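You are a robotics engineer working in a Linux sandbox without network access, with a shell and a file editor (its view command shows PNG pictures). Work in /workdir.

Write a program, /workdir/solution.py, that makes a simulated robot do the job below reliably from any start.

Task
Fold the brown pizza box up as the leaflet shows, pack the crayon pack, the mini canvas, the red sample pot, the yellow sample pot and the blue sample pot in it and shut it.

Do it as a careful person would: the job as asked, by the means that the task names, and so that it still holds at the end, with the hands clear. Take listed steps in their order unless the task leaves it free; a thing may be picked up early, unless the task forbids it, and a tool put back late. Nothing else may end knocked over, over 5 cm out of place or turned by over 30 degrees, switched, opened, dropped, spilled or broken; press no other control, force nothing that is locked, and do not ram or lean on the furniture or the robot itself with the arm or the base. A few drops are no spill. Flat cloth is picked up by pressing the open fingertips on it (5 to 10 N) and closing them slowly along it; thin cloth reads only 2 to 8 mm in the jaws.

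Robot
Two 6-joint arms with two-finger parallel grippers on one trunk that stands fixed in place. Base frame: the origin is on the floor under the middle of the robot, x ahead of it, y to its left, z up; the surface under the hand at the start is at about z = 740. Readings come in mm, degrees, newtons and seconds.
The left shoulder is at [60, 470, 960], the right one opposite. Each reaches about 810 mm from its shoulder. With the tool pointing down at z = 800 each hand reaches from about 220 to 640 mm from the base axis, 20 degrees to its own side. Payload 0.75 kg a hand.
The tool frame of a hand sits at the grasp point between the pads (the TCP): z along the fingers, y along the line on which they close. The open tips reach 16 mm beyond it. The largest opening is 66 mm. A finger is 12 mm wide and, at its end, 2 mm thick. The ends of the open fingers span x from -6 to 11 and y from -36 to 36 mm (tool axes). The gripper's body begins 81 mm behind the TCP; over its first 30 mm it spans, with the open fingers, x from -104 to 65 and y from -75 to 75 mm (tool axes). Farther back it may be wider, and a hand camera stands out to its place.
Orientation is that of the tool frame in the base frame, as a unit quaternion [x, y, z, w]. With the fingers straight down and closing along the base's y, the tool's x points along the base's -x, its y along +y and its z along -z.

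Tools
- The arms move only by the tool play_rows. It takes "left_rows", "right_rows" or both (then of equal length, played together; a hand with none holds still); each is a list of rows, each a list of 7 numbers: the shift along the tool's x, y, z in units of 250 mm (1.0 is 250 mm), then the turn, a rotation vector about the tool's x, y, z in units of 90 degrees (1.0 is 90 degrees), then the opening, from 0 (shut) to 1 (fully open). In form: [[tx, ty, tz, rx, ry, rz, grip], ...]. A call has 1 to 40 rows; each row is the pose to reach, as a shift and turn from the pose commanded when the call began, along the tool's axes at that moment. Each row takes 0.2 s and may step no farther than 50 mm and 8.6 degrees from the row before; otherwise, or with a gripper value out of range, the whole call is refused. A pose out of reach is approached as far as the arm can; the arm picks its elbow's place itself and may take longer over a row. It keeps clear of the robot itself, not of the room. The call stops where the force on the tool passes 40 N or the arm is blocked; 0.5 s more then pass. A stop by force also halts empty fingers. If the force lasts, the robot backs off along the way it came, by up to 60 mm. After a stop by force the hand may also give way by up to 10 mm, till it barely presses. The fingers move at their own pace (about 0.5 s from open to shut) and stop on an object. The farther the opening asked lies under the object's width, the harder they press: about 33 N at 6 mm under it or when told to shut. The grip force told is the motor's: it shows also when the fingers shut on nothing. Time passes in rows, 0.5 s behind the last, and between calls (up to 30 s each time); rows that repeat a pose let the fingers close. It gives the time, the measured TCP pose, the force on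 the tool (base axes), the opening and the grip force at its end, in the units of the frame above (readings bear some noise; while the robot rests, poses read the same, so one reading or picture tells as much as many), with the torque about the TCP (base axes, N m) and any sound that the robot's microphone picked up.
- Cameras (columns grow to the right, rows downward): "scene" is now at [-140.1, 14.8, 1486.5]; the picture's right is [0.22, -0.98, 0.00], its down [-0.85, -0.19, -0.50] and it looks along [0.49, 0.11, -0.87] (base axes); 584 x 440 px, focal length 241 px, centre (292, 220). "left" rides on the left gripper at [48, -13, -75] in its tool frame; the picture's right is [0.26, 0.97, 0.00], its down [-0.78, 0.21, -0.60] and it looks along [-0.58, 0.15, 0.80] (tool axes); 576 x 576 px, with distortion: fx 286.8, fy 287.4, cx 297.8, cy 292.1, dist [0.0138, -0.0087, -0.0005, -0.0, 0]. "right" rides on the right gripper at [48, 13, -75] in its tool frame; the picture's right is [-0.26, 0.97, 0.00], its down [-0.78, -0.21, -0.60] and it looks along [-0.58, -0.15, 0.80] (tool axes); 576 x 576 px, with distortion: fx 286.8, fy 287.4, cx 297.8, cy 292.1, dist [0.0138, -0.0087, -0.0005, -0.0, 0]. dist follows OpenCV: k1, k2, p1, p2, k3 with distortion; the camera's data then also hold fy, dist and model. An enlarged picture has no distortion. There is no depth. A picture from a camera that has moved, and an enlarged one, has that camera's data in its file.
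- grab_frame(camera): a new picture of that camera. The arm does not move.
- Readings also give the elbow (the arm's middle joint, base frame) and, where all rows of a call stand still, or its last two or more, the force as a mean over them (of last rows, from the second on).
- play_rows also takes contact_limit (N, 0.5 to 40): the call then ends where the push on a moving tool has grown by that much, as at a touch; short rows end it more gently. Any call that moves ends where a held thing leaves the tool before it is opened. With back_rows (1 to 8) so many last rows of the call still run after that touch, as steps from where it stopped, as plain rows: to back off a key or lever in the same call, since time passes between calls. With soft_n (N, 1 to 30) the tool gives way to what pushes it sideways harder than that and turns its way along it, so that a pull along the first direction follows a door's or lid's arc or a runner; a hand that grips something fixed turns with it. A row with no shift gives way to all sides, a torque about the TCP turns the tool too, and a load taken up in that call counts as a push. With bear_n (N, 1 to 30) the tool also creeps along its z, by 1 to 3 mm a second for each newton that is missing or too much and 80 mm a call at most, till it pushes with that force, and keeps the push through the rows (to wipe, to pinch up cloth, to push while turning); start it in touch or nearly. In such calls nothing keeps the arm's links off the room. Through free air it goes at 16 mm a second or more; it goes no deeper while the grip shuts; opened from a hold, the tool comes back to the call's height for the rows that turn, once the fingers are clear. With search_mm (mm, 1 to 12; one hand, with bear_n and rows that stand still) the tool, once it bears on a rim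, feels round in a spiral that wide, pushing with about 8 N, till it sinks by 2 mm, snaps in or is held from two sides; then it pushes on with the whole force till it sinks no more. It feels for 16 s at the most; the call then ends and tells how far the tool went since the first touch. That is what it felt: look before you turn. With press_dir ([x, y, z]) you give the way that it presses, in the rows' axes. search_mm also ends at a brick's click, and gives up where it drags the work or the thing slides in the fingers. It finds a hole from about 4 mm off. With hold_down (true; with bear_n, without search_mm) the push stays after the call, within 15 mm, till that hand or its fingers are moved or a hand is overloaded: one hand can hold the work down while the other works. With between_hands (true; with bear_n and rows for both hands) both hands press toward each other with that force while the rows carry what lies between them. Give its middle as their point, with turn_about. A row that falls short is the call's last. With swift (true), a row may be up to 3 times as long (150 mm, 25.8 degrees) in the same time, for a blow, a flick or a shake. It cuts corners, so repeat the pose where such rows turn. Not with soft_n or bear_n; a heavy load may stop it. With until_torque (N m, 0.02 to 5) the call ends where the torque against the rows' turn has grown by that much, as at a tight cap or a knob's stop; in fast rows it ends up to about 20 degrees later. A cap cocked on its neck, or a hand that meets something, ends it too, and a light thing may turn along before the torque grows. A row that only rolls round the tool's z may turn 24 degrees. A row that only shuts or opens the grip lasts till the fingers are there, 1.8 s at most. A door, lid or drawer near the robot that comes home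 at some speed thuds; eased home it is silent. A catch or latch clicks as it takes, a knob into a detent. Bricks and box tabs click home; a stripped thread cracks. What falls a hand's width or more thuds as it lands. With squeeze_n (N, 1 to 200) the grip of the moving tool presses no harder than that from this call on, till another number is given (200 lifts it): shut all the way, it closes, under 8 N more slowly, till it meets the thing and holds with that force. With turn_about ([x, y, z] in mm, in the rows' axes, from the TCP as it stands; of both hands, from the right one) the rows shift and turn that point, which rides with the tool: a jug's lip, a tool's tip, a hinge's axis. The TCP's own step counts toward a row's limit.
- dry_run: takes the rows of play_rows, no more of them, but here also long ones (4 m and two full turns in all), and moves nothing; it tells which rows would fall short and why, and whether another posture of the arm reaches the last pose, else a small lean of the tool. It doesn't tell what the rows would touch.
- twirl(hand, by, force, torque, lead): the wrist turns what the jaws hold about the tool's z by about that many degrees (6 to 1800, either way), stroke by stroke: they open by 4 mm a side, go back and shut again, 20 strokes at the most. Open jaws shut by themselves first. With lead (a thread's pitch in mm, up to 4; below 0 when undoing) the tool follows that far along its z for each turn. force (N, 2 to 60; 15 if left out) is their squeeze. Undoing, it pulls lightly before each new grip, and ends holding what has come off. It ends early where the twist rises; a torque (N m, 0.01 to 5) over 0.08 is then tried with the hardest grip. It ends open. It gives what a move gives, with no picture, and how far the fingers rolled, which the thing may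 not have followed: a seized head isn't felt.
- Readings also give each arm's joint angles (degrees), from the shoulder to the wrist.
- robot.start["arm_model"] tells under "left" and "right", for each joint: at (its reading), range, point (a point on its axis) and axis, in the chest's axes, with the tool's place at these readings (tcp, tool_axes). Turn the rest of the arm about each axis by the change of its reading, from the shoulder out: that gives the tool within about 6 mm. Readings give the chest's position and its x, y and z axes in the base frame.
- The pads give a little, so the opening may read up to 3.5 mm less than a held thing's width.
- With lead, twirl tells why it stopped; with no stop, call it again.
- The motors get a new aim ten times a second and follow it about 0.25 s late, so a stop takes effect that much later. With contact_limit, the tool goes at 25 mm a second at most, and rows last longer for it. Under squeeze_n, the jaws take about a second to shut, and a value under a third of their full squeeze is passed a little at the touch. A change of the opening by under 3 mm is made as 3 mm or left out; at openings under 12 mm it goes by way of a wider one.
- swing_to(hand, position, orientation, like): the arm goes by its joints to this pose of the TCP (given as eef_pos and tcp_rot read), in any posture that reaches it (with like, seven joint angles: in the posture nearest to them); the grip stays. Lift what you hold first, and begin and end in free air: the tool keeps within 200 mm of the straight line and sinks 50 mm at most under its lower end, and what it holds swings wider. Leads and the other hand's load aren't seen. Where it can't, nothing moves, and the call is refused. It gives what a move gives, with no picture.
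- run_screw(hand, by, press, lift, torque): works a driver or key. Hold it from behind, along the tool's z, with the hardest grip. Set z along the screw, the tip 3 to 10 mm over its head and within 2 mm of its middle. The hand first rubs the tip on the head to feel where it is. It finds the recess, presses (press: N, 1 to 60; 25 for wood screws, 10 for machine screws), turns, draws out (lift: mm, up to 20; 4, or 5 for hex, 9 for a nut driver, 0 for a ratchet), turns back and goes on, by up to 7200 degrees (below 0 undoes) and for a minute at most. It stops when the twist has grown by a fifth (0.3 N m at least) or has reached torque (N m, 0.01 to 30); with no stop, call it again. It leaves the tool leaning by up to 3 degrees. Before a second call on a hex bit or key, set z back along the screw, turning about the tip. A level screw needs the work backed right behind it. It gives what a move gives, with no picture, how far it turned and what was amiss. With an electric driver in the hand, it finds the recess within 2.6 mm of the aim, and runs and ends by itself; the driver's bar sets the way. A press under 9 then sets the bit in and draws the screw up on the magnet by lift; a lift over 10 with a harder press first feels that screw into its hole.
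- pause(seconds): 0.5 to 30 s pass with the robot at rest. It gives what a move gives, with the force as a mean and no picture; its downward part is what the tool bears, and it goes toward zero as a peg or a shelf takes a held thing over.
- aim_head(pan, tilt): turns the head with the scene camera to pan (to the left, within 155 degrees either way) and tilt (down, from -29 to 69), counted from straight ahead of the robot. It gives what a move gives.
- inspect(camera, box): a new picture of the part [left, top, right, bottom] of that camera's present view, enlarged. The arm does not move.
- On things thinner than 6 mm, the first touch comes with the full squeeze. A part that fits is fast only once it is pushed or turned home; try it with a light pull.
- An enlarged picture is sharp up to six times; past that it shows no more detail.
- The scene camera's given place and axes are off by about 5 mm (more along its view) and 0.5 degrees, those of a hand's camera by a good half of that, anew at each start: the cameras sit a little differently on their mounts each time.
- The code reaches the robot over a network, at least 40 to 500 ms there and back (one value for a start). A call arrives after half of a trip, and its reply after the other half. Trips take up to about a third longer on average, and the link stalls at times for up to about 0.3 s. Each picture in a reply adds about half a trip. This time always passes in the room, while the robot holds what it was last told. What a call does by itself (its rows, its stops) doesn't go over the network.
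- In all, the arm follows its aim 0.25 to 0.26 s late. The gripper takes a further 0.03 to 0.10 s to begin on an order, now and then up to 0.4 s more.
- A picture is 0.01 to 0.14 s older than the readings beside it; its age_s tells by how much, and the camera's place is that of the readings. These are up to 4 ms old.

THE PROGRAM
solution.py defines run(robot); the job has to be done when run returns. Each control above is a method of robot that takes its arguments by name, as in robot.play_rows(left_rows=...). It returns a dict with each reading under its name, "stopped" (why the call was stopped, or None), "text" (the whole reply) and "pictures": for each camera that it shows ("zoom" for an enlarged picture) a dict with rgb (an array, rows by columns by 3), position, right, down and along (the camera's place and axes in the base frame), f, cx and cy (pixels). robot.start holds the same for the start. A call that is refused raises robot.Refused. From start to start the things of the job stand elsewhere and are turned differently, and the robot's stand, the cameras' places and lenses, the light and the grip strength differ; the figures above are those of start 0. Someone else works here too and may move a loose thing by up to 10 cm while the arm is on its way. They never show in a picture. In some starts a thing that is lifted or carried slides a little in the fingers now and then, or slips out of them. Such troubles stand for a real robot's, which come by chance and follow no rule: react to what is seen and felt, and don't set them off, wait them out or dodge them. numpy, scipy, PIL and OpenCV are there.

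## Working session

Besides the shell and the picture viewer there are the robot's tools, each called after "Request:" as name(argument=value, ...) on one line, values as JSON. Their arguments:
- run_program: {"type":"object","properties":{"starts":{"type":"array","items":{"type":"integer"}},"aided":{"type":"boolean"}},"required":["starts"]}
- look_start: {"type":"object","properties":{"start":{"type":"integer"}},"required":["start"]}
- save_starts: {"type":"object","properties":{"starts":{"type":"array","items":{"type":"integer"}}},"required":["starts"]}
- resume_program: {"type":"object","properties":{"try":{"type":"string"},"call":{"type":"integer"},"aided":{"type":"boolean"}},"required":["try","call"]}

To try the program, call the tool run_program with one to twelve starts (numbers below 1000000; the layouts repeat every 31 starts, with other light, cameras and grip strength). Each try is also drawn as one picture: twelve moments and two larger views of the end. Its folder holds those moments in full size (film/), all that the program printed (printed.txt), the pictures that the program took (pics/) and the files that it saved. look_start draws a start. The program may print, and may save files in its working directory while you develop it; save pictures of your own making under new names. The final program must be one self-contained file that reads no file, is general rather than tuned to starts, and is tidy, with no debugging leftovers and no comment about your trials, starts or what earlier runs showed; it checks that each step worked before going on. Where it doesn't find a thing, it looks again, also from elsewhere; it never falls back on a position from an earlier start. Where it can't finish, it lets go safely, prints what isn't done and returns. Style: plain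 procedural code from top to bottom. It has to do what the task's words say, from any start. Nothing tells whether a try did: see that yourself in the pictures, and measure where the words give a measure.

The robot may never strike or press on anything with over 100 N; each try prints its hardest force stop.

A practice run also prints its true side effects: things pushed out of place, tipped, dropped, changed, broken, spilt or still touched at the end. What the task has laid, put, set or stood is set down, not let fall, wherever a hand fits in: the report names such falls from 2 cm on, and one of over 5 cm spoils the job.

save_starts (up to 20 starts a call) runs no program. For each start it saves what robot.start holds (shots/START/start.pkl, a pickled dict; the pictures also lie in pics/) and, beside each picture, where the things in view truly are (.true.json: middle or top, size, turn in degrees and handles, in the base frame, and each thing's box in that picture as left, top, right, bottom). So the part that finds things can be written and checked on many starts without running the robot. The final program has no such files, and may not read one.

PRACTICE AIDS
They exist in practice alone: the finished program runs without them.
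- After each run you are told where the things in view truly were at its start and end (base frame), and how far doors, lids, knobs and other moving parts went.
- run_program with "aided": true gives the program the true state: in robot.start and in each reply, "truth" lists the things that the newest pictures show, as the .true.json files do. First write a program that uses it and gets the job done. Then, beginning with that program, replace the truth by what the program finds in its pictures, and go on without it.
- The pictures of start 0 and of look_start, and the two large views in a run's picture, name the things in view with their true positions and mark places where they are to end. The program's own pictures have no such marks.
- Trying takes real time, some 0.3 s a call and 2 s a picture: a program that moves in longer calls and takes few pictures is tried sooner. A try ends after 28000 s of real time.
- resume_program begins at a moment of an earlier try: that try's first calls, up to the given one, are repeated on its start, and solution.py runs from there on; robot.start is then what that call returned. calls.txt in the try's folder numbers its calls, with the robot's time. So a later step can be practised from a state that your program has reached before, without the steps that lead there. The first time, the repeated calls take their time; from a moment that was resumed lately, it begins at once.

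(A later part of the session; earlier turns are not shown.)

```bash
cd /workdir; cat src/f_look.py src/j_main.py src/dbg.py
```

```text
# ---------------------------------------------------------------- finding the blank, calibration

def find_blank():
    """Find the flat blank with the scene camera. Gives an enlarged view of it."""
    for attempt in range(3):
        S['whole'] = grab('scene')
        S['box'] = search_card(S['whole'], dict(x=400., y=100., yaw=0.), range(-180, 180, 4))
        view = enlarge(np.concatenate(card_shapes(S['box'])))
        S['box'] = search_card(view, S['box'], range(-4, 5), 25, 0.8)
        view['match'] = match_freely(view, S['box'], (10, 6, 3, 3))
        if view['match']:
            return view
        call('aim_head', pan=30 * attempt - 15, tilt=52)
    raise GiveUp('the flat box is not to be seen')


def find_room():
    """Find the leaflet and the table's edges."""
    for attempt in range(3):
        view = enlarge(block((230, 760), (-400, 800), (TABLE,)), 20 * attempt)
        S['table'], S['leaflet'] = find_table(view), find_leaflet(view)
        log('room', S['table'], S['leaflet'])
        if S['leaflet'] is not None:
            return
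    raise GiveUp('the leaflet is not to be seen')


def viewpoints(hand):
    """Poses, as unlike each other as may be, from which the hand's camera sees much of the blank."""
    random, clearance, found = np.random.default_rng(0), clearance_for(hand), []
    for _ in range(3000):
        p = vec(random.uniform(280, 480), S['box']['y'] + random.uniform(-350, 300), TABLE + random.uniform(130, 260))
        target = at_box((random.uniform(-60, 60), random.uniform(-80, 200), 0))
        R = frame(target - p, rz(random.uniform(0, 360)) @ U) @ ry(15)
        q = inverse(hand, p, R)
        if joint_room(q) > 10 and reach_left(hand, p, R) > 0 and q[4] > 15 and abs(q[3]) < 60 and abs(q[5]) < 125 and R[2, 2] < -0.6:
            points = arm_points(hand, q, 66)
            if points[:, 2].min() > TABLE + 95 and clearance(points, 50) == 50:
                found.append(q)
        if len(found) == 80:
            break
    chosen = found[:1]
    while len(chosen) < min(12, len(found)):
        chosen.append(max(found, key=lambda q: min(norm((q - c) * [2, 2, 2, 1, 1, 0.6]) for c in chosen)))
    return sorted(chosen[:8], key=lambda q: q[5]) + chosen[8:]


def match_from_hand(view):
    """Match the blank in a picture from a hand whose pose may be far off."""
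    box = S['box']
    seen = search_card(view, box, range(-10, 11, 2), 70, 2.5)
    swing = rz(box['yaw'] - seen['yaw'])
    view['R'], view['t'] = swing @ view['R'], swing @ (view['t'] - [seen['x'], seen['y'], 0]) + [box['x'], box['y'], 0]
    view['match'] = match_freely(view, box, (20, 14, 9, 6, 3, 3))
    return view['match']


def adjust(views):
    """Fit the blank's place, the cameras' mounts and the joints' offsets to all views at once."""
    cameras = ('scene',) + HANDS

    def unpack(x):
        return dict(zip(POSE, x)), dict(zip(HANDS, x[3:15].reshape(2, 6))), dict(zip(cameras, x[15:].reshape(3, 6)))

    def residuals(x):
        box, offset, mount = unpack(x)
        points = rim_in_place(box)[0]
        for view in views:
            locate(view, offset, mount)
        return np.concatenate([misfit(view, points, view['match']) * (3 if view['camera'] == 'scene' else 1) for view in views])
    x = np.concatenate([[S['box'][k] for k in POSE]] + [S['offset'][h] for h in HANDS] + [S['mount'][c] for c in cameras])
    prior = np.r_[x[:3], np.zeros(30)]
    spread = np.r_[50, 50, 10, [2.] * 12, [0.4] * 3, [5.] * 3, ([0.25] * 3 + [3.] * 3) * 2]
    for scale in (30, 5, 2, 1.5):
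        x, _, r = solve(residuals, x, prior, spread, scale, 2)
    before = S['offset']
    S['box'], S['offset'], S['mount'] = unpack(x)
    for h in HANDS:
        S['aim'][h] = S['aim'][h] + S['offset'][h] - before[h]
    return np.median(abs(r))


def calibrate():
    """Learn where the hands and cameras truly are from pictures of the flat blank."""
    views = [find_blank()]
    find_room()
    for hand in HANDS:
        good = 0
        for q in viewpoints(hand):
            travel(hand, *forward(hand, q))
            view = grab(hand)
            if match_from_hand(view):
                views.append(view)
                good += 1
                if good in (1, 3):
                    adjust(views)
            log('view', hand, view['expected'], view['match'] and len(view['match'][0]))
            if good == 8:
                break
        park(hand)
        if good < 4:
            raise Hitch('the %s camera does not show the flat box where it was' % hand)
    error = adjust(views)
    last = enlarge(np.concatenate(card_shapes(S['box'])))
    still = (abs(misfit(last, rim_in_place(S['box'])[0], match_edges(last, S['box'], 4))) < 1).sum() / max(1, last['expected'])
    log('calibrated', error, still, S['box'], S['offset'], S['mount'])
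    if error > 1.2 or still < 0.7:
        raise Hitch('the cameras do not agree on where the box lies')
    find_room()


# ---------------------------------------------------------------- looking at the work

def observe(*loose, hand=None):
    """Measure the box's place and the angles of the loose creases anew. Gives how far the box has moved."""
    before = S['box']
    for attempt in range(3):
        views = [enlarge(np.concatenate(card_shapes(before)), 25 + 60 * attempt)] + ([grab(hand)] if hand else [])
        for stray in (0, 30, 140):
            box, share, _ = measure_box(views, before, loose, stray)
            note(before, box, loose, share, stray)
            if share > 0.55:
                S['box'] = box
                return max(np.hypot(box['x'] - before['x'], box['y'] - before['y']), 3 * abs(box['yaw'] - before['yaw']))
        if attempt:
            for h in HANDS:
                park(h)
            hand = None
    raise GiveUp('the box is not to be made out')


def lookouts():
    """Poses from which the hands' cameras look over the table, part by part."""
    for hand, ys in (('right', (-220, -20)), ('left', (180, 400))):
        for y in ys:
            for x in (330, 450):
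                ahead = unit((vec(x, y, 0) - shoulder(hand)) * [1, 1, 0])
                yield hand, vec(x, y, TABLE + 210) - S['random'].uniform(60, 130) * ahead, frame(-UP, np.cross(UP, ahead))


def seek(names):
    """Find things with the scene camera, and what it does not show with the hands' cameras."""
    def look_in(view, middle, within):
        for name in names:
            if name not in S['things']:
                place = spot(view, name, middle, within, 0, list(S['things'].items()))
                if place is not None:
                    S['things'][name] = place
        return all(name in S['things'] for name in names)
    if not names:
        return
    for name in names:
        S['things'].pop(name, None)
    for y in S['table'][1] + vec(230, 650):
        if look_in(enlarge([vec(470, y, TABLE)], 250), (470, y), 270):
            return
    for hand, p, R in lookouts():
        park(HANDS[hand == 'left'])
        lift_off(hand)
        travel(hand, p, R, 66)
        if look_in(grab(hand), p - 90 * R[:, 0], 230):
            return


# ---------------------------------------------------------------- the job

def pack_one():
    """Pack the next thing that can be packed, or else bring one to hand. What has fallen into the box is set down
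    anew, if the fingers can get at it. Gives whether all were in."""
    def places(name):
        return lambda hand: places_in_box(name)
    observe()
    refresh_things()
    for name in THINGS:
        if is_packed(name) and name not in S['stowed']:
            if not carry(name, places(name), CARD, 66):
                S['stowed'].add(name)
            return False
    names = loose_things()
    if not (any(way(name, places(name), CARD, 66) for way in (carry, bring) for name in names)
            or dislodge(names, room_left_by([('lid', box_place())]))):
        left_out = [name for name in THINGS if not is_packed(name)]
        if left_out:
            raise Hitch('the %s cannot be %s' % (left_out[0], 'taken' if left_out[0] in names else 'found'))
        return True
    return False


def let_go():
    """Lift the hands clear, the one that holds the box down last."""
    S['load'] = None
    for hand in sorted(HANDS, key=lambda hand: hand in S['pinned']):
        try:
            lift_off(hand)
        except Hitch:
            pass


def creases_of(step):
    return dict(roll=('front', 'inner', 'top'), back=('back', 'lid'), lid=('back', 'lid'), pack=()).get(step, (step,))


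def insist(step, what, action, *args, tries=12):
    """Do a step till its action reports that it is done. Now and then a next try has the box lie elsewhere."""
    failed, trouble = 0, None
    for _ in range(tries):
        try:
            if trouble:
                observe(*creases_of(step))
            make_room(step, box_place() if failed % 4 == 3 and step != 'lid' else None)
            log('STEP', step)
            if action(*args):
                return
            failed, trouble = (failed + 1) * (step != 'pack'), None
        except Hitch as hitch:
            log('HITCH', step, hitch)
            failed, trouble = failed + 1, hitch
            let_go()
    raise GiveUp('%s (%s)' % (what, trouble) if trouble else what)


def get_ready():
    for hand in HANDS:
        S['aim'][hand] = inverse(hand, *PARK[hand])
        settle(hand)
    for attempt in range(3):
        try:
            return calibrate()
        except Hitch as hitch:
            log('HITCH', hitch)
            for hand in HANDS:
                park(hand)
    raise GiveUp('the cameras do not agree on where the box lies')


def run(robot):
    begin(robot)
    hook('', robot.start)
    try:
        get_ready()
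        for name in ('far side', 'near side'):
            insist(name, 'the %s does not stand' % name, fold, name)
        for name in EARS:
            insist(name, 'the %s is not folded in' % name, fold_ear, name)
        insist('front', 'the front wall does not stand', raise_front)
        insist('roll', 'the front wall is not locked', roll_front)
        for name in ('far wing', 'near wing', 'flap'):
            insist(name, 'the lid\'s %s does not stand' % name, fold, name)
        insist('back', 'the back wall does not come up', raise_back)
        insist('pack', 'not all things are packed', pack_one, tries=30)
        insist('lid', 'the lid does not stay shut', shut_lid)
        for hand in HANDS:
            park(hand)
        observe('lid')
        log('DONE')
    except (GiveUp, Hitch) as trouble:
        log('GAVE UP', trouble)
        let_go()
        print('Not done:', trouble)


import pickle, builtins, time, inspect
np.set_printoptions(precision=1, suppress=True, linewidth=250)
_LOG = []
def _f(x):
    if isinstance(x, dict): return '{' + ' '.join(f'{k}={_f(v)}' for k, v in x.items()) + '}'
    if isinstance(x, (tuple, list)): return '(' + ' '.join(str(_f(v)) for v in x) + ')'
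    if isinstance(x, float): return round(float(x), 2 if abs(x) < 2 else 1)
    if isinstance(x, np.ndarray): return '[' + ' '.join(f'{v:.1f}' for v in x.ravel()) + ']'
    return x
def log(*a):
    if not _LOG: _LOG.append(open('log.txt', 'a'))
    builtins.print(f"#{S.get('calls',0)} {S['now']['time_s']:.0f}s", *[_f(x) for x in a], file=_LOG[0], flush=True)
TRUE = {'front': 'front wall', 'top': 'wall top', 'inner': 'inner wall', 'back': 'back wall', 'lid': 'lid', 'flap': 'lid flap'}
for _e, _t in (('near', 'left'), ('far', 'right')):
    TRUE.update({_e + ' side': _t + ' side', _e + ' front ear': _t + ' front ear', _e + ' back ear': _t + ' back ear', _e + ' wing': _t + ' lid wing'})
def hook(name, r):
    S['calls'] = S.get('calls', 0) + 1
    if r.get('truth'):
        S['truth'] = {t['name'].replace('brown pizza box', 'box'): t for t in r['truth']}
        S.setdefault('all', {}).update(S['truth'])
    if r.get('truth') and name:
        T = S['all']; last = S.setdefault('last', {}); now = {n: T['box ' + t]['now'] for n, t in TRUE.items() if 'box ' + t in T}
        if 'box' in T: now.update(x=T['box']['centre'][0], y=T['box']['centre'][1], yaw=T['box']['yaw'], tilt=T['box'].get('tilt', 0), z=T['box']['centre'][2])
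        ch = {k: v for k, v in now.items() if abs(v - last.get(k, v)) > (2 if k in TRUE else 0.9)}
        last.update({k: v for k, v in now.items() if k in ch or k not in last})
        fr = [f for f in inspect.stack(0)[2:8] if f.function not in ('play', 'move', 'call', 'settle', 'grab', 'enlarge')]
        if ch or name == 'play_rows':
            builtins.print(f"#{S['calls']} {name[:4]} {fr[0].function if fr else ''}", _f(ch), file=open('trace.txt', 'a'))
    if r.get('stopped'): log('  STOP', r['stopped'][:110])
    for l in r.get('text', '').split('\n'):
        if any(w in l for w in ('sound', 'heard', 'out of reach', 'click', 'thud', 'kept', 'short')): log('  >>', l[:200])
    for c, pic in (r.get('pictures') or {}).items():
        if name:
            pic = dict(pic, rgb=cv2.imencode('.jpg', np.asarray(pic['rgb'], np.uint8), [1, 96])[1])
            pickle.dump(dict(pic=pic, r={k: v for k, v in S['now'].items() if k not in ('pictures', 'truth')}, truth=S.get('truth'), all=S.get('all'),
                             S={k: v for k, v in S.items() if k not in ('robot', 'now', 'whole', 'truth', 'all')}), open(f"v{S['calls']:04d}_{c}.pkl", 'wb'))
def st(h, tag=''):
    p, R = pose(h); a, A = aim(h); r = S['now']
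    log(' ', tag, h[0], 'err', p - a, 'tipz', p[2] + 16 * R[2, 2] - TABLE, 'F', np.array(r[h + '_ft_force']), 'g', r[h + '_grip_width'])
def note(before, box, loose, share, stray):
    T = S.get('all', {}); b = T.get('box'); true = lambda n: T.get('box ' + TRUE[n], {}).get('now')
    log('  see', vec(box['x'], box['y'], box['yaw']), 'share', share, 'stray' * bool(stray), b and vec(box['x'] - b['centre'][0], box['y'] - b['centre'][1], box['yaw'] - b['yaw']),
        {n: (float(box.get(n, 0)), true(n)) for n in TRUE if n in loose or true(n) is not None and abs(true(n) - box.get(n, 0)) > 5})

_play = play
def play(tracks, *a, **k):
    try: _play(tracks, *a, **k)
    finally:
        Q = rz(S.get('box', {}).get('yaw', 0))
        builtins.print('      ', *[f"{h[0]} tip {_f(in_box(pose(h)[0] + 16 * pose(h)[1][:, 2])) if 'box' in S else ''} err {_f((pose(h)[0] + 16 * pose(h)[1][:, 2] - aim(h)[0] - 16 * aim(h)[1][:, 2]) @ Q)} F {_f(np.array(S['now'][h + '_ft_force']) @ Q)} g {opening(h)}" for h in tracks], *[f"pin {norm(S['now'][h + '_ft_force']):.0f}" for h in S['pinned'] if h not in tracks], file=open('trace.txt', 'a'))
def restore(robot, folder, number):
    import glob
    begin(robot)
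    d = pickle.load(open(glob.glob(f'/workdir/runs/{folder}/v{number:04d}_*.pkl')[0], 'rb')); S.update(d['S']); S['all'] = d.get('all') or {}
    S['whole'] = grab('scene')
```

```bash
cd /workdir; cat src/c_see.py
```

```text
# ---------------------------------------------------------------- the card

CARD = 1.6
NEAR, FAR = -1, 1
END = {NEAR: 'near', FAR: 'far'}


def mirrored(half):
    return half + [(-u, v) for u, v in half[::-1]]


def card_panels():
    """Each panel's parent, a point on its crease, the way it leads off and its outline, all in the flat blank."""
    panels = {
        'base': (None, None, None, mirrored([(91, -94.6), (91, 94.6)])),
        'front': ('base', (0, -94.6), (0, -1), mirrored([(90.5, -146.6), (90.5, -94.6)])),
        'top': ('front', (0, -146.6), (0, -1), mirrored([(89, -151.5), (89, -146.6)])),
        'inner': ('top', (0, -151.5), (0, -1),
                  mirrored([(32.5, -201), (34.5, -203), (65.5, -203), (67.5, -201), (85, -201), (88, -151.5)])),
        'back': ('base', (0, 94.6), (0, 1), mirrored([(90.5, 94.6), (90.5, 146.6)])),
        'lid': ('back', (0, 146.6), (0, 1), mirrored([(87.5, 146.6), (87.5, 328.8)])),
        'flap': ('lid', (0, 328.8), (0, 1), mirrored([(82.5, 328.8), (71.5, 373)]))}
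    for s, end in END.items():
        def own(outline):
            return [(s * u, v) for u, v in outline][::s]
        panels[end + ' side'] = ('base', (91 * s, 0), (s, 0), own([(91, -92.2), (142.3, -92.2), (142.3, 92.2), (91, 92.2)]))
        panels[end + ' front ear'] = (end + ' side', (0, -92.2), (0, -1),
                                      own([(92.5, -92.2), (92.5, -150.5), (131, -150.5), (141, -131), (141, -92.2)]))
        panels[end + ' back ear'] = (end + ' side', (0, 92.2), (0, 1),
                                     own([(92.5, 92.2), (141, 92.2), (141, 128.5), (131, 148), (92.5, 148)]))
        panels[end + ' wing'] = ('lid', (87.5 * s, 0), (s, 0),
                                 own([(87.5, 149), (96, 152), (105, 159), (114, 170), (123, 184), (131.5, 201),
                                      (131.5, 306.5), (87.5, 323.5)]))
    return panels


PANELS = card_panels()


def rim_points(outline, step=4.):
    """Points along an outline, and the outward direction at each."""
    points, outward = [], []
    corners = np.c_[outline, np.zeros(len(outline))]
    for a, b in zip(corners, np.roll(corners, -1, 0)):
        length = norm(b - a)
        if length > 7:
            for t in np.linspace(2.5, length - 2.5, int(length / step)):
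                points.append(a + (b - a) * t / length)
                outward.append(np.cross(b - a, UP) / length)
    return np.array(points), np.array(outward)


RIMS = {name: rim_points(panel[3]) for name, panel in PANELS.items()}
OWNER = np.concatenate([[name] * len(RIMS[name][0]) for name in PANELS])
BOUNDS = {name: ConvexHull(panel[3]).equations for name, panel in PANELS.items()}


def with_children(names):
    family = list(names)
    for name, panel in PANELS.items():
        if panel[0] in family:
            family.append(name)
    return family


def placements(box):
    """Axes and origin that take each panel from the flat blank to its place. The box is a dict of its
    x, y and yaw and of the angles of its creases."""
    placed = {'base': (rz(box['yaw']), vec(box['x'], box['y'], TABLE + CARD / 2))}
    for name, (parent, point, way, _) in list(PANELS.items())[1:]:
        R, t = placed[parent]
        if box.get(name):
            bend, point = turn(vec(way[1], -way[0], 0) * box[name]), vec(*point, 0)
            R, t = R @ bend, t + R @ (point - bend @ point)
        placed[name] = R, t
    return placed


def at_box(point):
    box = S['box']
    return rz(box['yaw']) @ vec(*point) + [box['x'], box['y'], TABLE]


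def in_box(points):
    box = S['box']
    return (points - [box['x'], box['y'], TABLE]) @ rz(box['yaw'])


def card_shapes(box, names=PANELS):
    placed = placements(box)
    return [np.array(PANELS[n][3]) @ placed[n][0][:, :2].T + placed[n][1] for n in names]


# ---------------------------------------------------------------- pictures

DECK = (175., 836.)


def block(xs, ys, zs):
    return np.array([(x, y, z) for x in xs for y in ys for z in zs], float)


BODY = [block((-24, 26), (-77, 77), (-72, -102)), block((20, 66), (-28, 28), (-68, -96)),
        block((-112, -20), (-28, 28), (-88, -142)), block((-38, 38), (-36, 36), (-100, -230))]
FINGER = np.r_[block((-4, 10), (0, 3), (16,)), block((-27, 32), (2, 26), (-46,)), block((-22, 24), (3, 29), (-75,))]


def hand_shapes(p, R, width):
    """Convex pieces that hold the two fingers and the gripper's body."""
    fingers = [(FINGER + [0, width / 2, 0]) * [1, s, 1] for s in (-1, 1)]
    return [piece @ R.T + p for piece in fingers + BODY]


def arm_shapes(hand, q, width):
    points, axes, p, R = chain(hand, q)
    ball = np.r_[26 * block((-1, 1), (-1, 1), (-1, 1)), 45 * np.eye(3), -45 * np.eye(3)]
    return hand_shapes(p, R, width) + [np.r_[a + ball, b + ball] for a, b in ((points[0], points[2]), (points[2], points[3]))]


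def colour_of(picture):
    """The picture as a pinhole camera takes it, and that camera's matrix."""
    K = np.array([[picture['f'], 0, picture['cx']], [0, picture.get('fy', picture['f']), picture['cy']], [0, 0, 1]])
    rgb = np.asarray(picture['rgb'], np.float32)
    if 'dist' in picture:
        maps = cv2.initUndistortRectifyMap(K, np.asarray(picture['dist'], float), None, K, rgb.shape[1::-1], cv2.CV_32FC1)
        rgb = cv2.remap(rgb, *maps, cv2.INTER_LINEAR, borderMode=cv2.BORDER_REPLICATE)
    return cv2.GaussianBlur(rgb, (0, 0), 0.8), K


def view_of(camera, picture):
    rgb, K = colour_of(picture)
    U, _, V = np.linalg.svd(np.c_[picture['right'], picture['down'], picture['along']])
    view = dict(camera=camera, rgb=rgb, K=K, brown=(rgb[..., 0] - rgb[..., 2]) / (rgb.sum(2) + 30), light=rgb.mean(2),
                given=(U @ V, np.array(picture['position'], float)),
                joints={h: read_joints(h) for h in HANDS}, width={h: opening(h) for h in HANDS})
    if camera in HANDS:
        p, R = forward(camera, view['joints'][camera])
        view['given'] = R.T @ view['given'][0], R.T @ (view['given'][1] - p)
    locate(view, S['offset'], S['mount'])
    view['hidden'] = hidden_in(view)
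    return view


def locate(view, offset, mount):
    """Put the view's camera where the calibration has it."""
    camera = view['camera']
    R, t = view['given']
    R, t = R @ turn(mount[camera][:3]), t + mount[camera][3:]
    if camera in HANDS:
        p, Q = forward(camera, view['joints'][camera] + offset[camera])
        R, t = Q @ R, p + Q @ t
    view['R'], view['t'] = R, t


def project(view, points):
    local = (points - view['t']) @ view['R']
    return (local / np.maximum(local[..., 2:], 1e-3)) @ view['K'][:2].T


def rays_through(view, pixels):
    return np.c_[pixels, np.ones(len(pixels))] @ np.linalg.inv(view['K']).T @ view['R'].T


def on_level(view, pixels, z):
    """Where the rays through these pixels meet a level plane."""
    rays = rays_through(view, pixels)
    return view['t'] + rays * (z - view['t'][2]) / np.minimum(rays[:, 2:], -1e-3)


def paint(view, shapes, solid=False, shrink=1):
    """Mask of flat outlines, or of the hulls of point sets."""
    rows, columns = view['light'].shape
    mask = np.zeros((rows // shrink, columns // shrink), np.uint8)
    for shape in shapes:
        depth = (shape - view['t']) @ view['R'][:, 2] - 8
        if depth.min() < 0:
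            count = len(shape)
            pairs = [(i, j) for i in range(count) for j in range(count)] if solid else [(i, (i + 1) % count) for i in range(count)]
            kept = []
            for i, j in pairs:
                if depth[i] >= 0:
                    kept.append(shape[i])
                if depth[i] * depth[j] < 0:
                    kept.append(shape[i] + (shape[j] - shape[i]) * depth[i] / (depth[i] - depth[j]))
            if not kept:
                continue
            shape = np.array(kept)
        outline = np.round(((project(view, shape) + 0.5) / shrink - 0.5) * 8).astype(np.int32)
        cv2.fillPoly(mask, [cv2.convexHull(outline) if solid else outline], 1, shift=3)
    return mask


def hidden_in(view):
    """Where the robot's own parts may hide the table."""
    shapes = [block((-100, DECK[0]), (-700, 700), (DECK[1], DECK[1] - 30))]
    for h in HANDS:
        pieces = arm_shapes(h, view['joints'][h] + S['offset'][h], view['width'][h])
        shapes += pieces[:2] if h == view['camera'] else pieces
    size = 17 if view['camera'] in HANDS else int(view['K'][0, 0] / 130) * 2 + 3
    return cv2.dilate(paint(view, shapes, True), np.ones((size, size), np.uint8))


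def sample(image, pixels, outside=None):
    x, y = pixels[..., 0].astype(np.float32), pixels[..., 1].astype(np.float32)
    if outside is None:
        return cv2.remap(image, x, y, cv2.INTER_LINEAR, borderMode=cv2.BORDER_REPLICATE)
    return cv2.remap(image, x, y, cv2.INTER_NEAREST, borderMode=cv2.BORDER_CONSTANT, borderValue=outside)


def rim_in_place(box):
    """The rim points of all panels, with the outward direction and the panel's normal at each."""
    placed = placements(box)
    points = np.concatenate([RIMS[n][0] @ R.T + t for n, (R, t) in placed.items()])
    outward = np.concatenate([RIMS[n][1] @ R.T for n, (R, t) in placed.items()])
    normal = np.concatenate([np.tile(R[:, 2], (len(RIMS[n][0]), 1)) for n, (R, t) in placed.items()])
    return points + 0.3 * outward, outward, normal


def first_hit(view, box, pixels):
    """Depth and normal of the nearest panel behind each pixel."""
    rays = rays_through(view, pixels)
    depth, normal = np.full(len(rays), np.inf), np.zeros((len(rays), 3))
    for name, (R, t) in placements(box).items():
        eye, way = (view['t'] - t) @ R, rays @ R
        far = -eye[2] / (way[:, 2] + 1e-12)
        flat = eye[:2] + far[:, None] * way[:, :2]
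        hit = (far > 0) & (far < depth) & (flat @ BOUNDS[name][:, :2].T < -BOUNDS[name][:, 2]).all(1)
        depth[hit], normal[hit] = far[hit], R[:, 2]
    return depth, normal


def edge_profiles(view, box, reach):
    """For each rim point that should show as an edge, how much of an edge the picture has across it, up to
    reach pixels to either side. Against the table the card is browner; against itself it is shaded differently."""
    points, outward, normal = rim_in_place(box)
    at = project(view, points)
    along = project(view, points + 0.3 * np.cross(normal, outward)) - at
    length = norm(along, axis=1)
    across = along[:, ::-1] * [1, -1] / (length[:, None] + 1e-9)
    across *= np.sign(((project(view, points + 0.3 * outward) - at) * across).sum(1))[:, None]
    shift = normal * CARD / 2 * np.sign(((project(view, points + normal) - at) * across).sum(1))[:, None]
    at = project(view, points + shift)
    around = at[:, None] + across[:, None] * vec(0, 3, 6, -3)[:, None]
    own_depth = (points - view['t']) @ view['R'][:, 2]
    index = np.flatnonzero((sample(view['hidden'], around, 1) == 0).all(1) & (own_depth > 30))
    depth, behind = first_hit(view, box, around[index].reshape(-1, 2))
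    depth, behind = depth.reshape(-1, 4), behind.reshape(-1, 4, 3)
    outline = np.isinf(depth[:, 1:3]).all(1)
    inner = np.isfinite(depth[:, 1:3]).all(1) & (abs((behind[:, 1] * behind[:, 3]).sum(1)) < 0.9)
    shows = (depth[:, 0] > own_depth[index] - 4) & np.isfinite(depth[:, 3]) & (outline | inner)
    index, outline = index[shows], outline[shows]
    steps = np.arange(-reach - 1.5, reach + 1.6, 0.5)
    strength = np.zeros((len(index), len(steps) - 6))
    if len(index):
        line = at[index, None] + across[index, None] * steps[:, None]
        brown, light, hidden = sample(view['brown'], line), sample(view['light'], line), sample(view['hidden'], line, 1)
        browner = (brown[:, :-6] - brown[:, 6:]) * (light[:, 6:] > 0.6 * light[:, :-6]) / 0.07
        shaded = abs(np.log((light[:, :-6] + 5) / (light[:, 6:] + 5))) / 0.2
        strength = np.where(outline[:, None], browner, shaded) * (hidden[:, :-6] + hidden[:, 6:] == 0)
    return dict(index=index, outline=outline, shift=shift[index], at=at[index], across=across[index],
                span=np.minimum(length[index] * 13, 6), steps=steps[3:-3], strength=strength)


def match_edges(view, box, reach, among=None):
    """Find the card's edges near the expected ones. Gives the rim points' numbers, their shifts to the face that
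    makes the edge, the pixels found and the directions searched, scaled by their weight."""
    e = edge_profiles(view, box, reach)
    wanted = np.ones(len(e['index']), bool) if among is None else among[e['index']]
    view['expected'] = (wanted & e['outline']).sum()
    strength = e['strength']
    best, peak = strength.argmax(1), strength.max(1)
    weight = np.clip(strength - 0.6 * peak[:, None], 0, None) * (abs(np.arange(len(e['steps'])) - best[:, None]) < 5)
    found = e['at'] + e['across'] * ((weight * e['steps']).sum(1) / (weight.sum(1) + 1e-9))[:, None]
    good = wanted & (peak > 0.5)
    return e['index'][good], e['shift'][good], found[good], (e['across'] * np.where(e['outline'], 1, 0.4)[:, None])[good]


def misfit(view, points, match):
    index, shift, found, across = match
    return ((project(view, points[index] + shift) - found) * across).sum(1)


def solve(residuals, x, prior, spread, scale, rounds=3):
    """Robust least squares with a prior. Gives the solution, its covariance and the residuals."""
    x = np.array(x, float)
    for k in range(rounds):
        r = residuals(x)
        if k == 0:
            J = np.array([(residuals(x + step) - r) / 0.01 for step in 0.01 * np.eye(len(x))]).T
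        weight = 1 / (1 + (r / scale) ** 2) ** 2 / (2 * scale) ** 2
        information = J.T @ (J * weight[:, None]) + np.diag(1 / spread ** 2)
        x -= np.linalg.solve(information, J.T @ (weight * r) + (x - prior) / spread ** 2)
    return x, np.linalg.inv(information), residuals(x)


GRID = 4.
GRID_X, GRID_Y = np.arange(-150, 1100, GRID), np.arange(-650, 1100, GRID)
POSE = ('x', 'y', 'yaw')


def from_above(view, image, xs, ys, z=TABLE):
    """The picture laid out on a level plane, and where that plane is seen."""
    points = np.stack(np.meshgrid(xs, ys, [z], indexing='ij'), -1)[:, :, 0]
    pixels = project(view, points)
    return sample(image, pixels), sample(view['hidden'], pixels, 1) == 0


def slopes(image):
    return np.dstack(np.gradient(image)).astype(np.float32)


def search_card(view, box, turns, within=2000., blur=1.5):
    """The box moved and turned to where its silhouette fits the brown edges best."""
    brown, seen = from_above(view, view['brown'], GRID_X, GRID_Y)
    edges = slopes(cv2.GaussianBlur(brown, (0, 0), 0.8))
    strength = norm(edges, axis=2, keepdims=True)
    edges *= np.minimum(strength, 0.025) / (strength + 1e-6) * cv2.erode(seen.astype(np.uint8), np.ones((5, 5), np.uint8))[..., None]
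    best = -1, box
    for extra in turns:
        turned = dict(box, yaw=box['yaw'] + extra)
        shadows = [view['t'][:2] + (s - view['t'])[:, :2] * (TABLE - view['t'][2]) / (s - view['t'])[:, 2:] for s in card_shapes(turned)]
        low = np.concatenate(shadows).min(0) - 20
        mask = np.zeros(((np.concatenate(shadows).max(0) + 20 - low) / GRID).astype(int), np.uint8)
        for shadow in shadows:
            cv2.fillPoly(mask, [np.round((shadow - low)[:, ::-1] / GRID * 8).astype(np.int32)], 1, shift=3)
        score = cv2.matchTemplate(edges, slopes(cv2.GaussianBlur(mask.astype(np.float32), (0, 0), blur)), cv2.TM_CCORR)
        dx, dy = GRID_X[:score.shape[0]] - low[0], GRID_Y[:score.shape[1]] - low[1]
        score *= np.hypot(dx[:, None], dy) < within
        i, j = np.unravel_index(score.argmax(), score.shape)
        if score[i, j] > best[0]:
            best = score[i, j], dict(turned, x=box['x'] + dx[i], y=box['y'] + dy[j])
    return best[1]


def match_freely(view, box, reaches):
    """Match the outline while the camera may be anywhere near its place. Gives the match, or None if it is poor."""
    R, t = view['R'], view['t']
    points = rim_in_place(box)[0]
    middle = vec(box['x'], box['y'], TABLE)

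    def residuals(x):
        view['R'], view['t'] = turn(x[:3]) @ R, middle + turn(x[:3]) @ (t - middle) + x[3:]
        return misfit(view, points, match)
    x = np.zeros(6)
    for reach in reaches:
        match = match_edges(view, box, reach)
        if len(match[0]) < 30:
            break
        x, _, r = solve(residuals, x, 0 * x, vec(3, 3, 3, 15, 15, 15), max(0.5, reach / 4))
    view['R'], view['t'] = R, t
    if len(match[0]) < 30 or (abs(r) < 0.8).sum() < max(50, 0.55 * view['expected']):
        return None
    return [part[abs(r) < 1] for part in match]


def grab(camera):
    return view_of(camera, call('grab_frame', camera=camera)['pictures'][camera])


def enlarge(points, margin=25.):
    """An enlarged picture from the scene camera that shows these points."""
    whole = S['whole']
    locate(whole, S['offset'], S['mount'])
    pixels = project(whole, (np.asarray(points)[:, None] + block((-margin, margin), (-margin, margin), (0,))).reshape(-1, 3))
    size = vec(*whole['light'].shape[::-1])
    span = size * np.clip((np.ptp(pixels, axis=0) / size).max(), 1 / 6, 1)
    low = np.clip((pixels.min(0) + pixels.max(0) - span) / 2, 0, size - span)
    reply = call('inspect', camera='scene', box=[int(round(a)) for a in (*low, *(low + span))])
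    return view_of('scene', reply['pictures']['zoom'])


def fit_box(views, box, spreads, reaches, among=None):
    """Fit the box's figures named in spreads. Gives the box, the share of its outline found and how sure the fit is."""
    names = list(spreads)
    prior = vec(*[box.get(n, 0.) for n in names])

    def residuals(x):
        points = rim_in_place(dict(box, **dict(zip(names, x))))[0]
        return np.concatenate([misfit(view, points, match) for view, match in zip(views, matches)])
    x = prior
    for reach in reaches:
        box = dict(box, **dict(zip(names, x)))
        matches = [match_edges(view, box, reach * (1 if view['camera'] == 'scene' else 1.5), among) for view in views]
        x, covariance, r = solve(residuals, x, prior, vec(*spreads.values()), max(0.8, reach / 3))
    on_outline = np.concatenate([norm(match[3], axis=1) > 0.7 for match in matches])
    share = (on_outline & (abs(r) < 2)).sum() / max(30, sum(view['expected'] for view in views))
    return dict(box, **dict(zip(names, x))), share, np.sqrt(np.diag(covariance))


def agreement(views, box):
    total = 0
    for view in views:
        e = edge_profiles(view, box, 1.5 if view['camera'] == 'scene' else 3)
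        total += (e['span'] * (np.clip(e['strength'].max(1), 0, 1) - np.where(e['outline'], 0.55, 0.4))).sum()
    return total


def measure_box(views, box, loose, stray):
    if stray:
        box = search_card(views[0], box, range(-int(4 + stray / 6), int(5 + stray / 6), 2), stray, 0.8)
    place = dict(x=10., y=10., yaw=3.)
    box = fit_box(views, box, place, (8, 5, 3), ~np.isin(OWNER, with_children(loose)))[0]
    for name in loose * min(2, len(loose)):
        box[name] = max(np.arange(0, 125, 2.5), key=lambda angle: agreement(views, dict(box, **{name: angle})))
    bent = {name: 2. for name in PANELS if box.get(name)}
    return fit_box(views, box, dict(place, **bent), (4, 3, 3))
```

```bash
cd /workdir; cat src/e_clear.py; cat lg.sh tr.sh; ls runs | tail -30
```

```text
# ---------------------------------------------------------------- keeping clear

PARK = {'left': (vec(290, 560, 990), DOWN), 'right': (vec(290, -450, 990), DOWN)}


def skin(piece, step):
    """Points all over the surface of a convex piece."""
    points = []
    for a, b, c in piece[ConvexHull(piece, qhull_options='QJ').simplices]:
        n = int(2 * max(norm(b - a), norm(c - a), norm(c - b)) / step) + 1
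        points += [a + (b - a) * i / n + (c - a) * j / n for i in range(n + 1) for j in range(n + 1 - i)]
    points = np.array(points)
    return np.r_[piece, points[np.unique(np.round(points / step), axis=0, return_index=True)[1]]]


def solid_of(name):
    width, length, height = THINGS[name]['size']
    if is_round(name):
        return np.array([rz(a) @ vec(width / 2, 0, z) for a in range(0, 360, 20) for z in (0, height)])
    return block((-width / 2, width / 2), (-length / 2, length / 2), (0, height))


BODY_SKIN = np.concatenate([skin(piece, 20) for piece in BODY])
FINGER_SKIN = skin(FINGER, 7)
THING_SKIN = {name: skin(solid_of(name), 5) for name in THINGS}
PANEL_SKIN = {name: np.r_[RIMS[name][0], skin(np.c_[panel[3], np.zeros(len(panel[3]))], 12)] for name, panel in PANELS.items()}


def hand_points(p, R, width):
    finger = FINGER_SKIN + [0, width / 2, 0]
    return np.r_[finger, finger * [1, -1, 1], BODY_SKIN] @ R.T + p


def arm_points(hand, q, width):
    points, axes, p, R = chain(hand, q)
    forearm = np.linspace(points[2], points[3], 9)[:, None] + 42 * np.r_[np.eye(3), -np.eye(3)]
    return np.r_[hand_points(p, R, width), forearm.reshape(-1, 3)]


def thing_points(name, place):
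    return THING_SKIN[name] @ rz(place[2]).T + [place[0], place[1], TABLE]


def off_arm(points, links):
    """How far points lie outside an arm's forearm and gripper body."""
    (_, _, elbow, wrist, *_), _, p, R = links
    along, local = unit(wrist - elbow), (points - p) @ R
    gaps = [norm(points - elbow - np.clip((points - elbow) @ along, 0, FOREARM)[:, None] * along, axis=1) - 42]
    for piece in BODY:
        beyond = np.maximum(piece.min(0) - local, local - piece.max(0))
        gaps.append(norm(np.maximum(beyond, 0), axis=1) + np.minimum(beyond.max(1), 0))
    return np.min(gaps, 0)


def off_leaflet(points):
    if S['leaflet'] is None:
        return np.full(len(points), 99.)
    depth, width, height = LEAFLET['size']
    x, y, z = ((points - [*S['leaflet'][:2], TABLE]) @ rz(S['leaflet'][2])).T
    return np.max([(LEAFLET['lean'] * z - x) / np.hypot(1, LEAFLET['lean']), abs(y) - width / 2, z - height, x - depth], 0)


def off_deck(points):
    """How far points lie from the robot's deck, which is given a wider berth each time that an arm has balked at it."""
    return np.maximum(points[:, 0] - DECK[0], points[:, 2] - DECK[1]) - S['shy']


def off_fixtures(points, enough=40.):
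    return min(off_leaflet(points).min(), off_deck(points).min(), enough)


def clearance_for(hand, but=None):
    """A function that gives the least distance from some points to all that stands up from the table: card, things,
    leaflet, deck and the other arm, which parks while a thing is handled."""
    other = HANDS[hand == 'left']
    q = inverse(other, *PARK[other]) if but else S['aim'][other]
    links, loose = chain(other, q), [arm_points(other, q, S['grip'][other])]
    loose += [thing_points(name, place) for name, place in S['things'].items() if name != but]
    if 'box' in S:
        loose += [PANEL_SKIN[name] @ R.T + t for name, (R, t) in placements(S['box']).items()]
    loose = np.concatenate(loose)
    tree = cKDTree(loose[loose[:, 2] > TABLE + 5])

    def clearance(points, enough=40.):
        gaps = tree.query(points, distance_upper_bound=enough + 20)[0]
        near = points[np.isfinite(gaps)]
        return min(gaps.min(), off_arm(near, links).min(initial=99) - 7, off_fixtures(points, enough))
    return clearance


def leg(hand, q0, q1):
    """Joint angles, a row apart, that take the TCP along a straight line if they can."""
    p0, p1 = forward(hand, q0)[0], forward(hand, q1)[0]
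    count = 4
    while True:
        shares = np.arange(count + 1)[:, None] / count
        track = list(q0 + shares * (q1 - q0))
        straight = [inverse(hand, p0 + t * (p1 - p0), forward(hand, q)[1]) for t, q in zip(shares, track)]
        if all(joint_room(q) > 0 and abs(q - plain).max() < 30 for q, plain in zip(straight, track)):
            track = straight
        poses = [forward(hand, q) for q in track]
        stride = max(max(norm(b[0] - a[0]) / 40, norm(turn_of(a[1].T @ b[1])) / 7) for a, b in zip(poses, poses[1:]))
        if stride <= 1:
            return [0.7 * track[0] + 0.3 * track[1]] + track[1:]
        count = int(count * stride) + 1


def travel(hand, p, R, grip=None, *_):
    """Go to a pose in free air by the lowest way that keeps clear of everything."""
    if hand in S['pinned']:
        lift_off(hand)
    grip = S['grip'][hand] if grip is None else grip
    clearance, start, goal = clearance_for(hand), S['aim'][hand], inverse(hand, p, R)
    if joint_room(goal) < 0:
        raise Hitch('a place is out of the %s arm\'s reach' % hand)

    def room(q):
        at, axes = forward(hand, q)
        points = arm_points(hand, q, grip if norm(at - aim(hand)[0]) > 120 else max(grip, S['grip'][hand]))
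        if S['load'] is not None:
            points = np.r_[points, S['load'] @ axes.T + at]
        return min(clearance(points), points[:, 2].min() - TABLE)
    need, ends, best = min(25, room(start), room(goal)) - 3, (forward(hand, start), (p, R)), (-np.inf, None)
    for rise, back in [(None, 0)] + [(rise, back) for rise in (0, 40, 90, 150, 220) for back in (0, 80)]:
        stations = [start, goal]
        if rise is not None:
            level = max(at[2] for at, _ in ends) + rise
            stations[1:1] = [inverse(hand, vec(*at[:2], level) - back * unit((at - shoulder(hand)) * [1, 1, 0]), axes) for at, axes in ends]
        if any(joint_room(q) < 2 or reach_left(hand, *forward(hand, q)) < -2 for q in stations[1:-1]):
            continue
        track = [q for a, b in zip(stations, stations[1:]) if abs(a - b).max() > 0.01 or rise is None for q in leg(hand, a, b)]
        least = min(room(q) for a, b in zip([start] + track, track) for q in (b, (a + b) / 2)) if track else -np.inf
        if least > best[0]:
            best = least, track
        if least >= need:
            break
    log('  travel', hand, rise, back, len(best[1]), 'need', need, 'got', best[0]) if best[0] < max(need, 8) or (rise or 0) > 40 else None
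    if best[0] < min(need - 1, 5):
        raise Hitch('there is no clear way for the %s hand' % hand)
    play({hand: [(q, grip, np.zeros(3)) for q in best[1]]})
    if norm(pose(hand)[0] - p) > 9:
        log('  astray', hand, pose(hand)[0] - p)
        settle(hand)
        if norm(pose(hand)[0] - p) > 18:
            raise Hitch('the %s hand does not get to its place' % hand)


def lift_off(hand):
    """Take the push off, loosen the fingers and rise clear."""
    S['pinned'].pop(hand, None)
    p, R = pose(hand)
    rise = min(80, TABLE + 150 - p[2])
    if rise > 0:
        grip = max(S['grip'][hand], opening(hand) + 12 * (opening(hand) > 1.5))
        back = np.clip(5 - reach_left(hand, p + rise * UP, R), 0, 30) * unit((shoulder(hand) - p) * [1, 1, 0])
        move(hand, (p + UP, R), (p + 3 * UP, R, grip), (p + 3 * UP, R), (p + rise * UP + back, R), step=16, squeeze_n=200)


def park(hand):
    if norm(aim(hand)[0] - PARK[hand][0]) > 30:
        lift_off(hand)
        travel(hand, *PARK[hand], 66)
#!/bin/bash
# lg.sh run from to : log
d=$(ls -d /workdir/runs/$1 /workdir/runs/$1* 2>/dev/null | head -1); awk -v a=${2:-0} -v b=${3:-99999} '{n=substr($1,2)+0} n>=a&&n<=b' $d/log.txt | grep -v "spot scene\| view \|leaflet 0" | sed 's/  */ /g; s/\.0\b//g; s/front ear/fe/g; s/back ear/be/g; s/ [fn][a-z]* [fb]e=(-\?0 -[0-9.]*)//g; s/{[fn][a-z]* [fb]e=(-\?0 -[0-9.]*)/{/; s/ {}//; s/ share//' | grep -v "${X:-XXXX}" | cut -c1-${W:-200}
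#!/bin/bash
# tr.sh run from to : trace
d=$(ls -d /workdir/runs/$1 /workdir/runs/$1* 2>/dev/null | head -1); awk -v a=${2:-0} -v b=${3:-99999} '/^#/{n=substr($1,2)+0; if(line!="")print line; line=""; on=(n>=a&&n<=b)} on{line=line $0} END{print line}' $d/trace.txt | sed 's/  */ /g; s/ play / /; s/{} //; s/\.0\b//g; s/front ear/fe/g; s/back ear/be/g'
087_start65
087_start68
087_start77
087_start87
087_start90
087_start91
088_start13
088_start23
088_start24
088_start27
088_start30
088_start36
088_start38
088_start42
088_start51
088_start52
088_start90
088_start91
089_start100
089_start103
089_start105
089_start107
089_start110
089_start111
089_start118
089_start122
089_start36
089_start91
089_start96
089_start99
```

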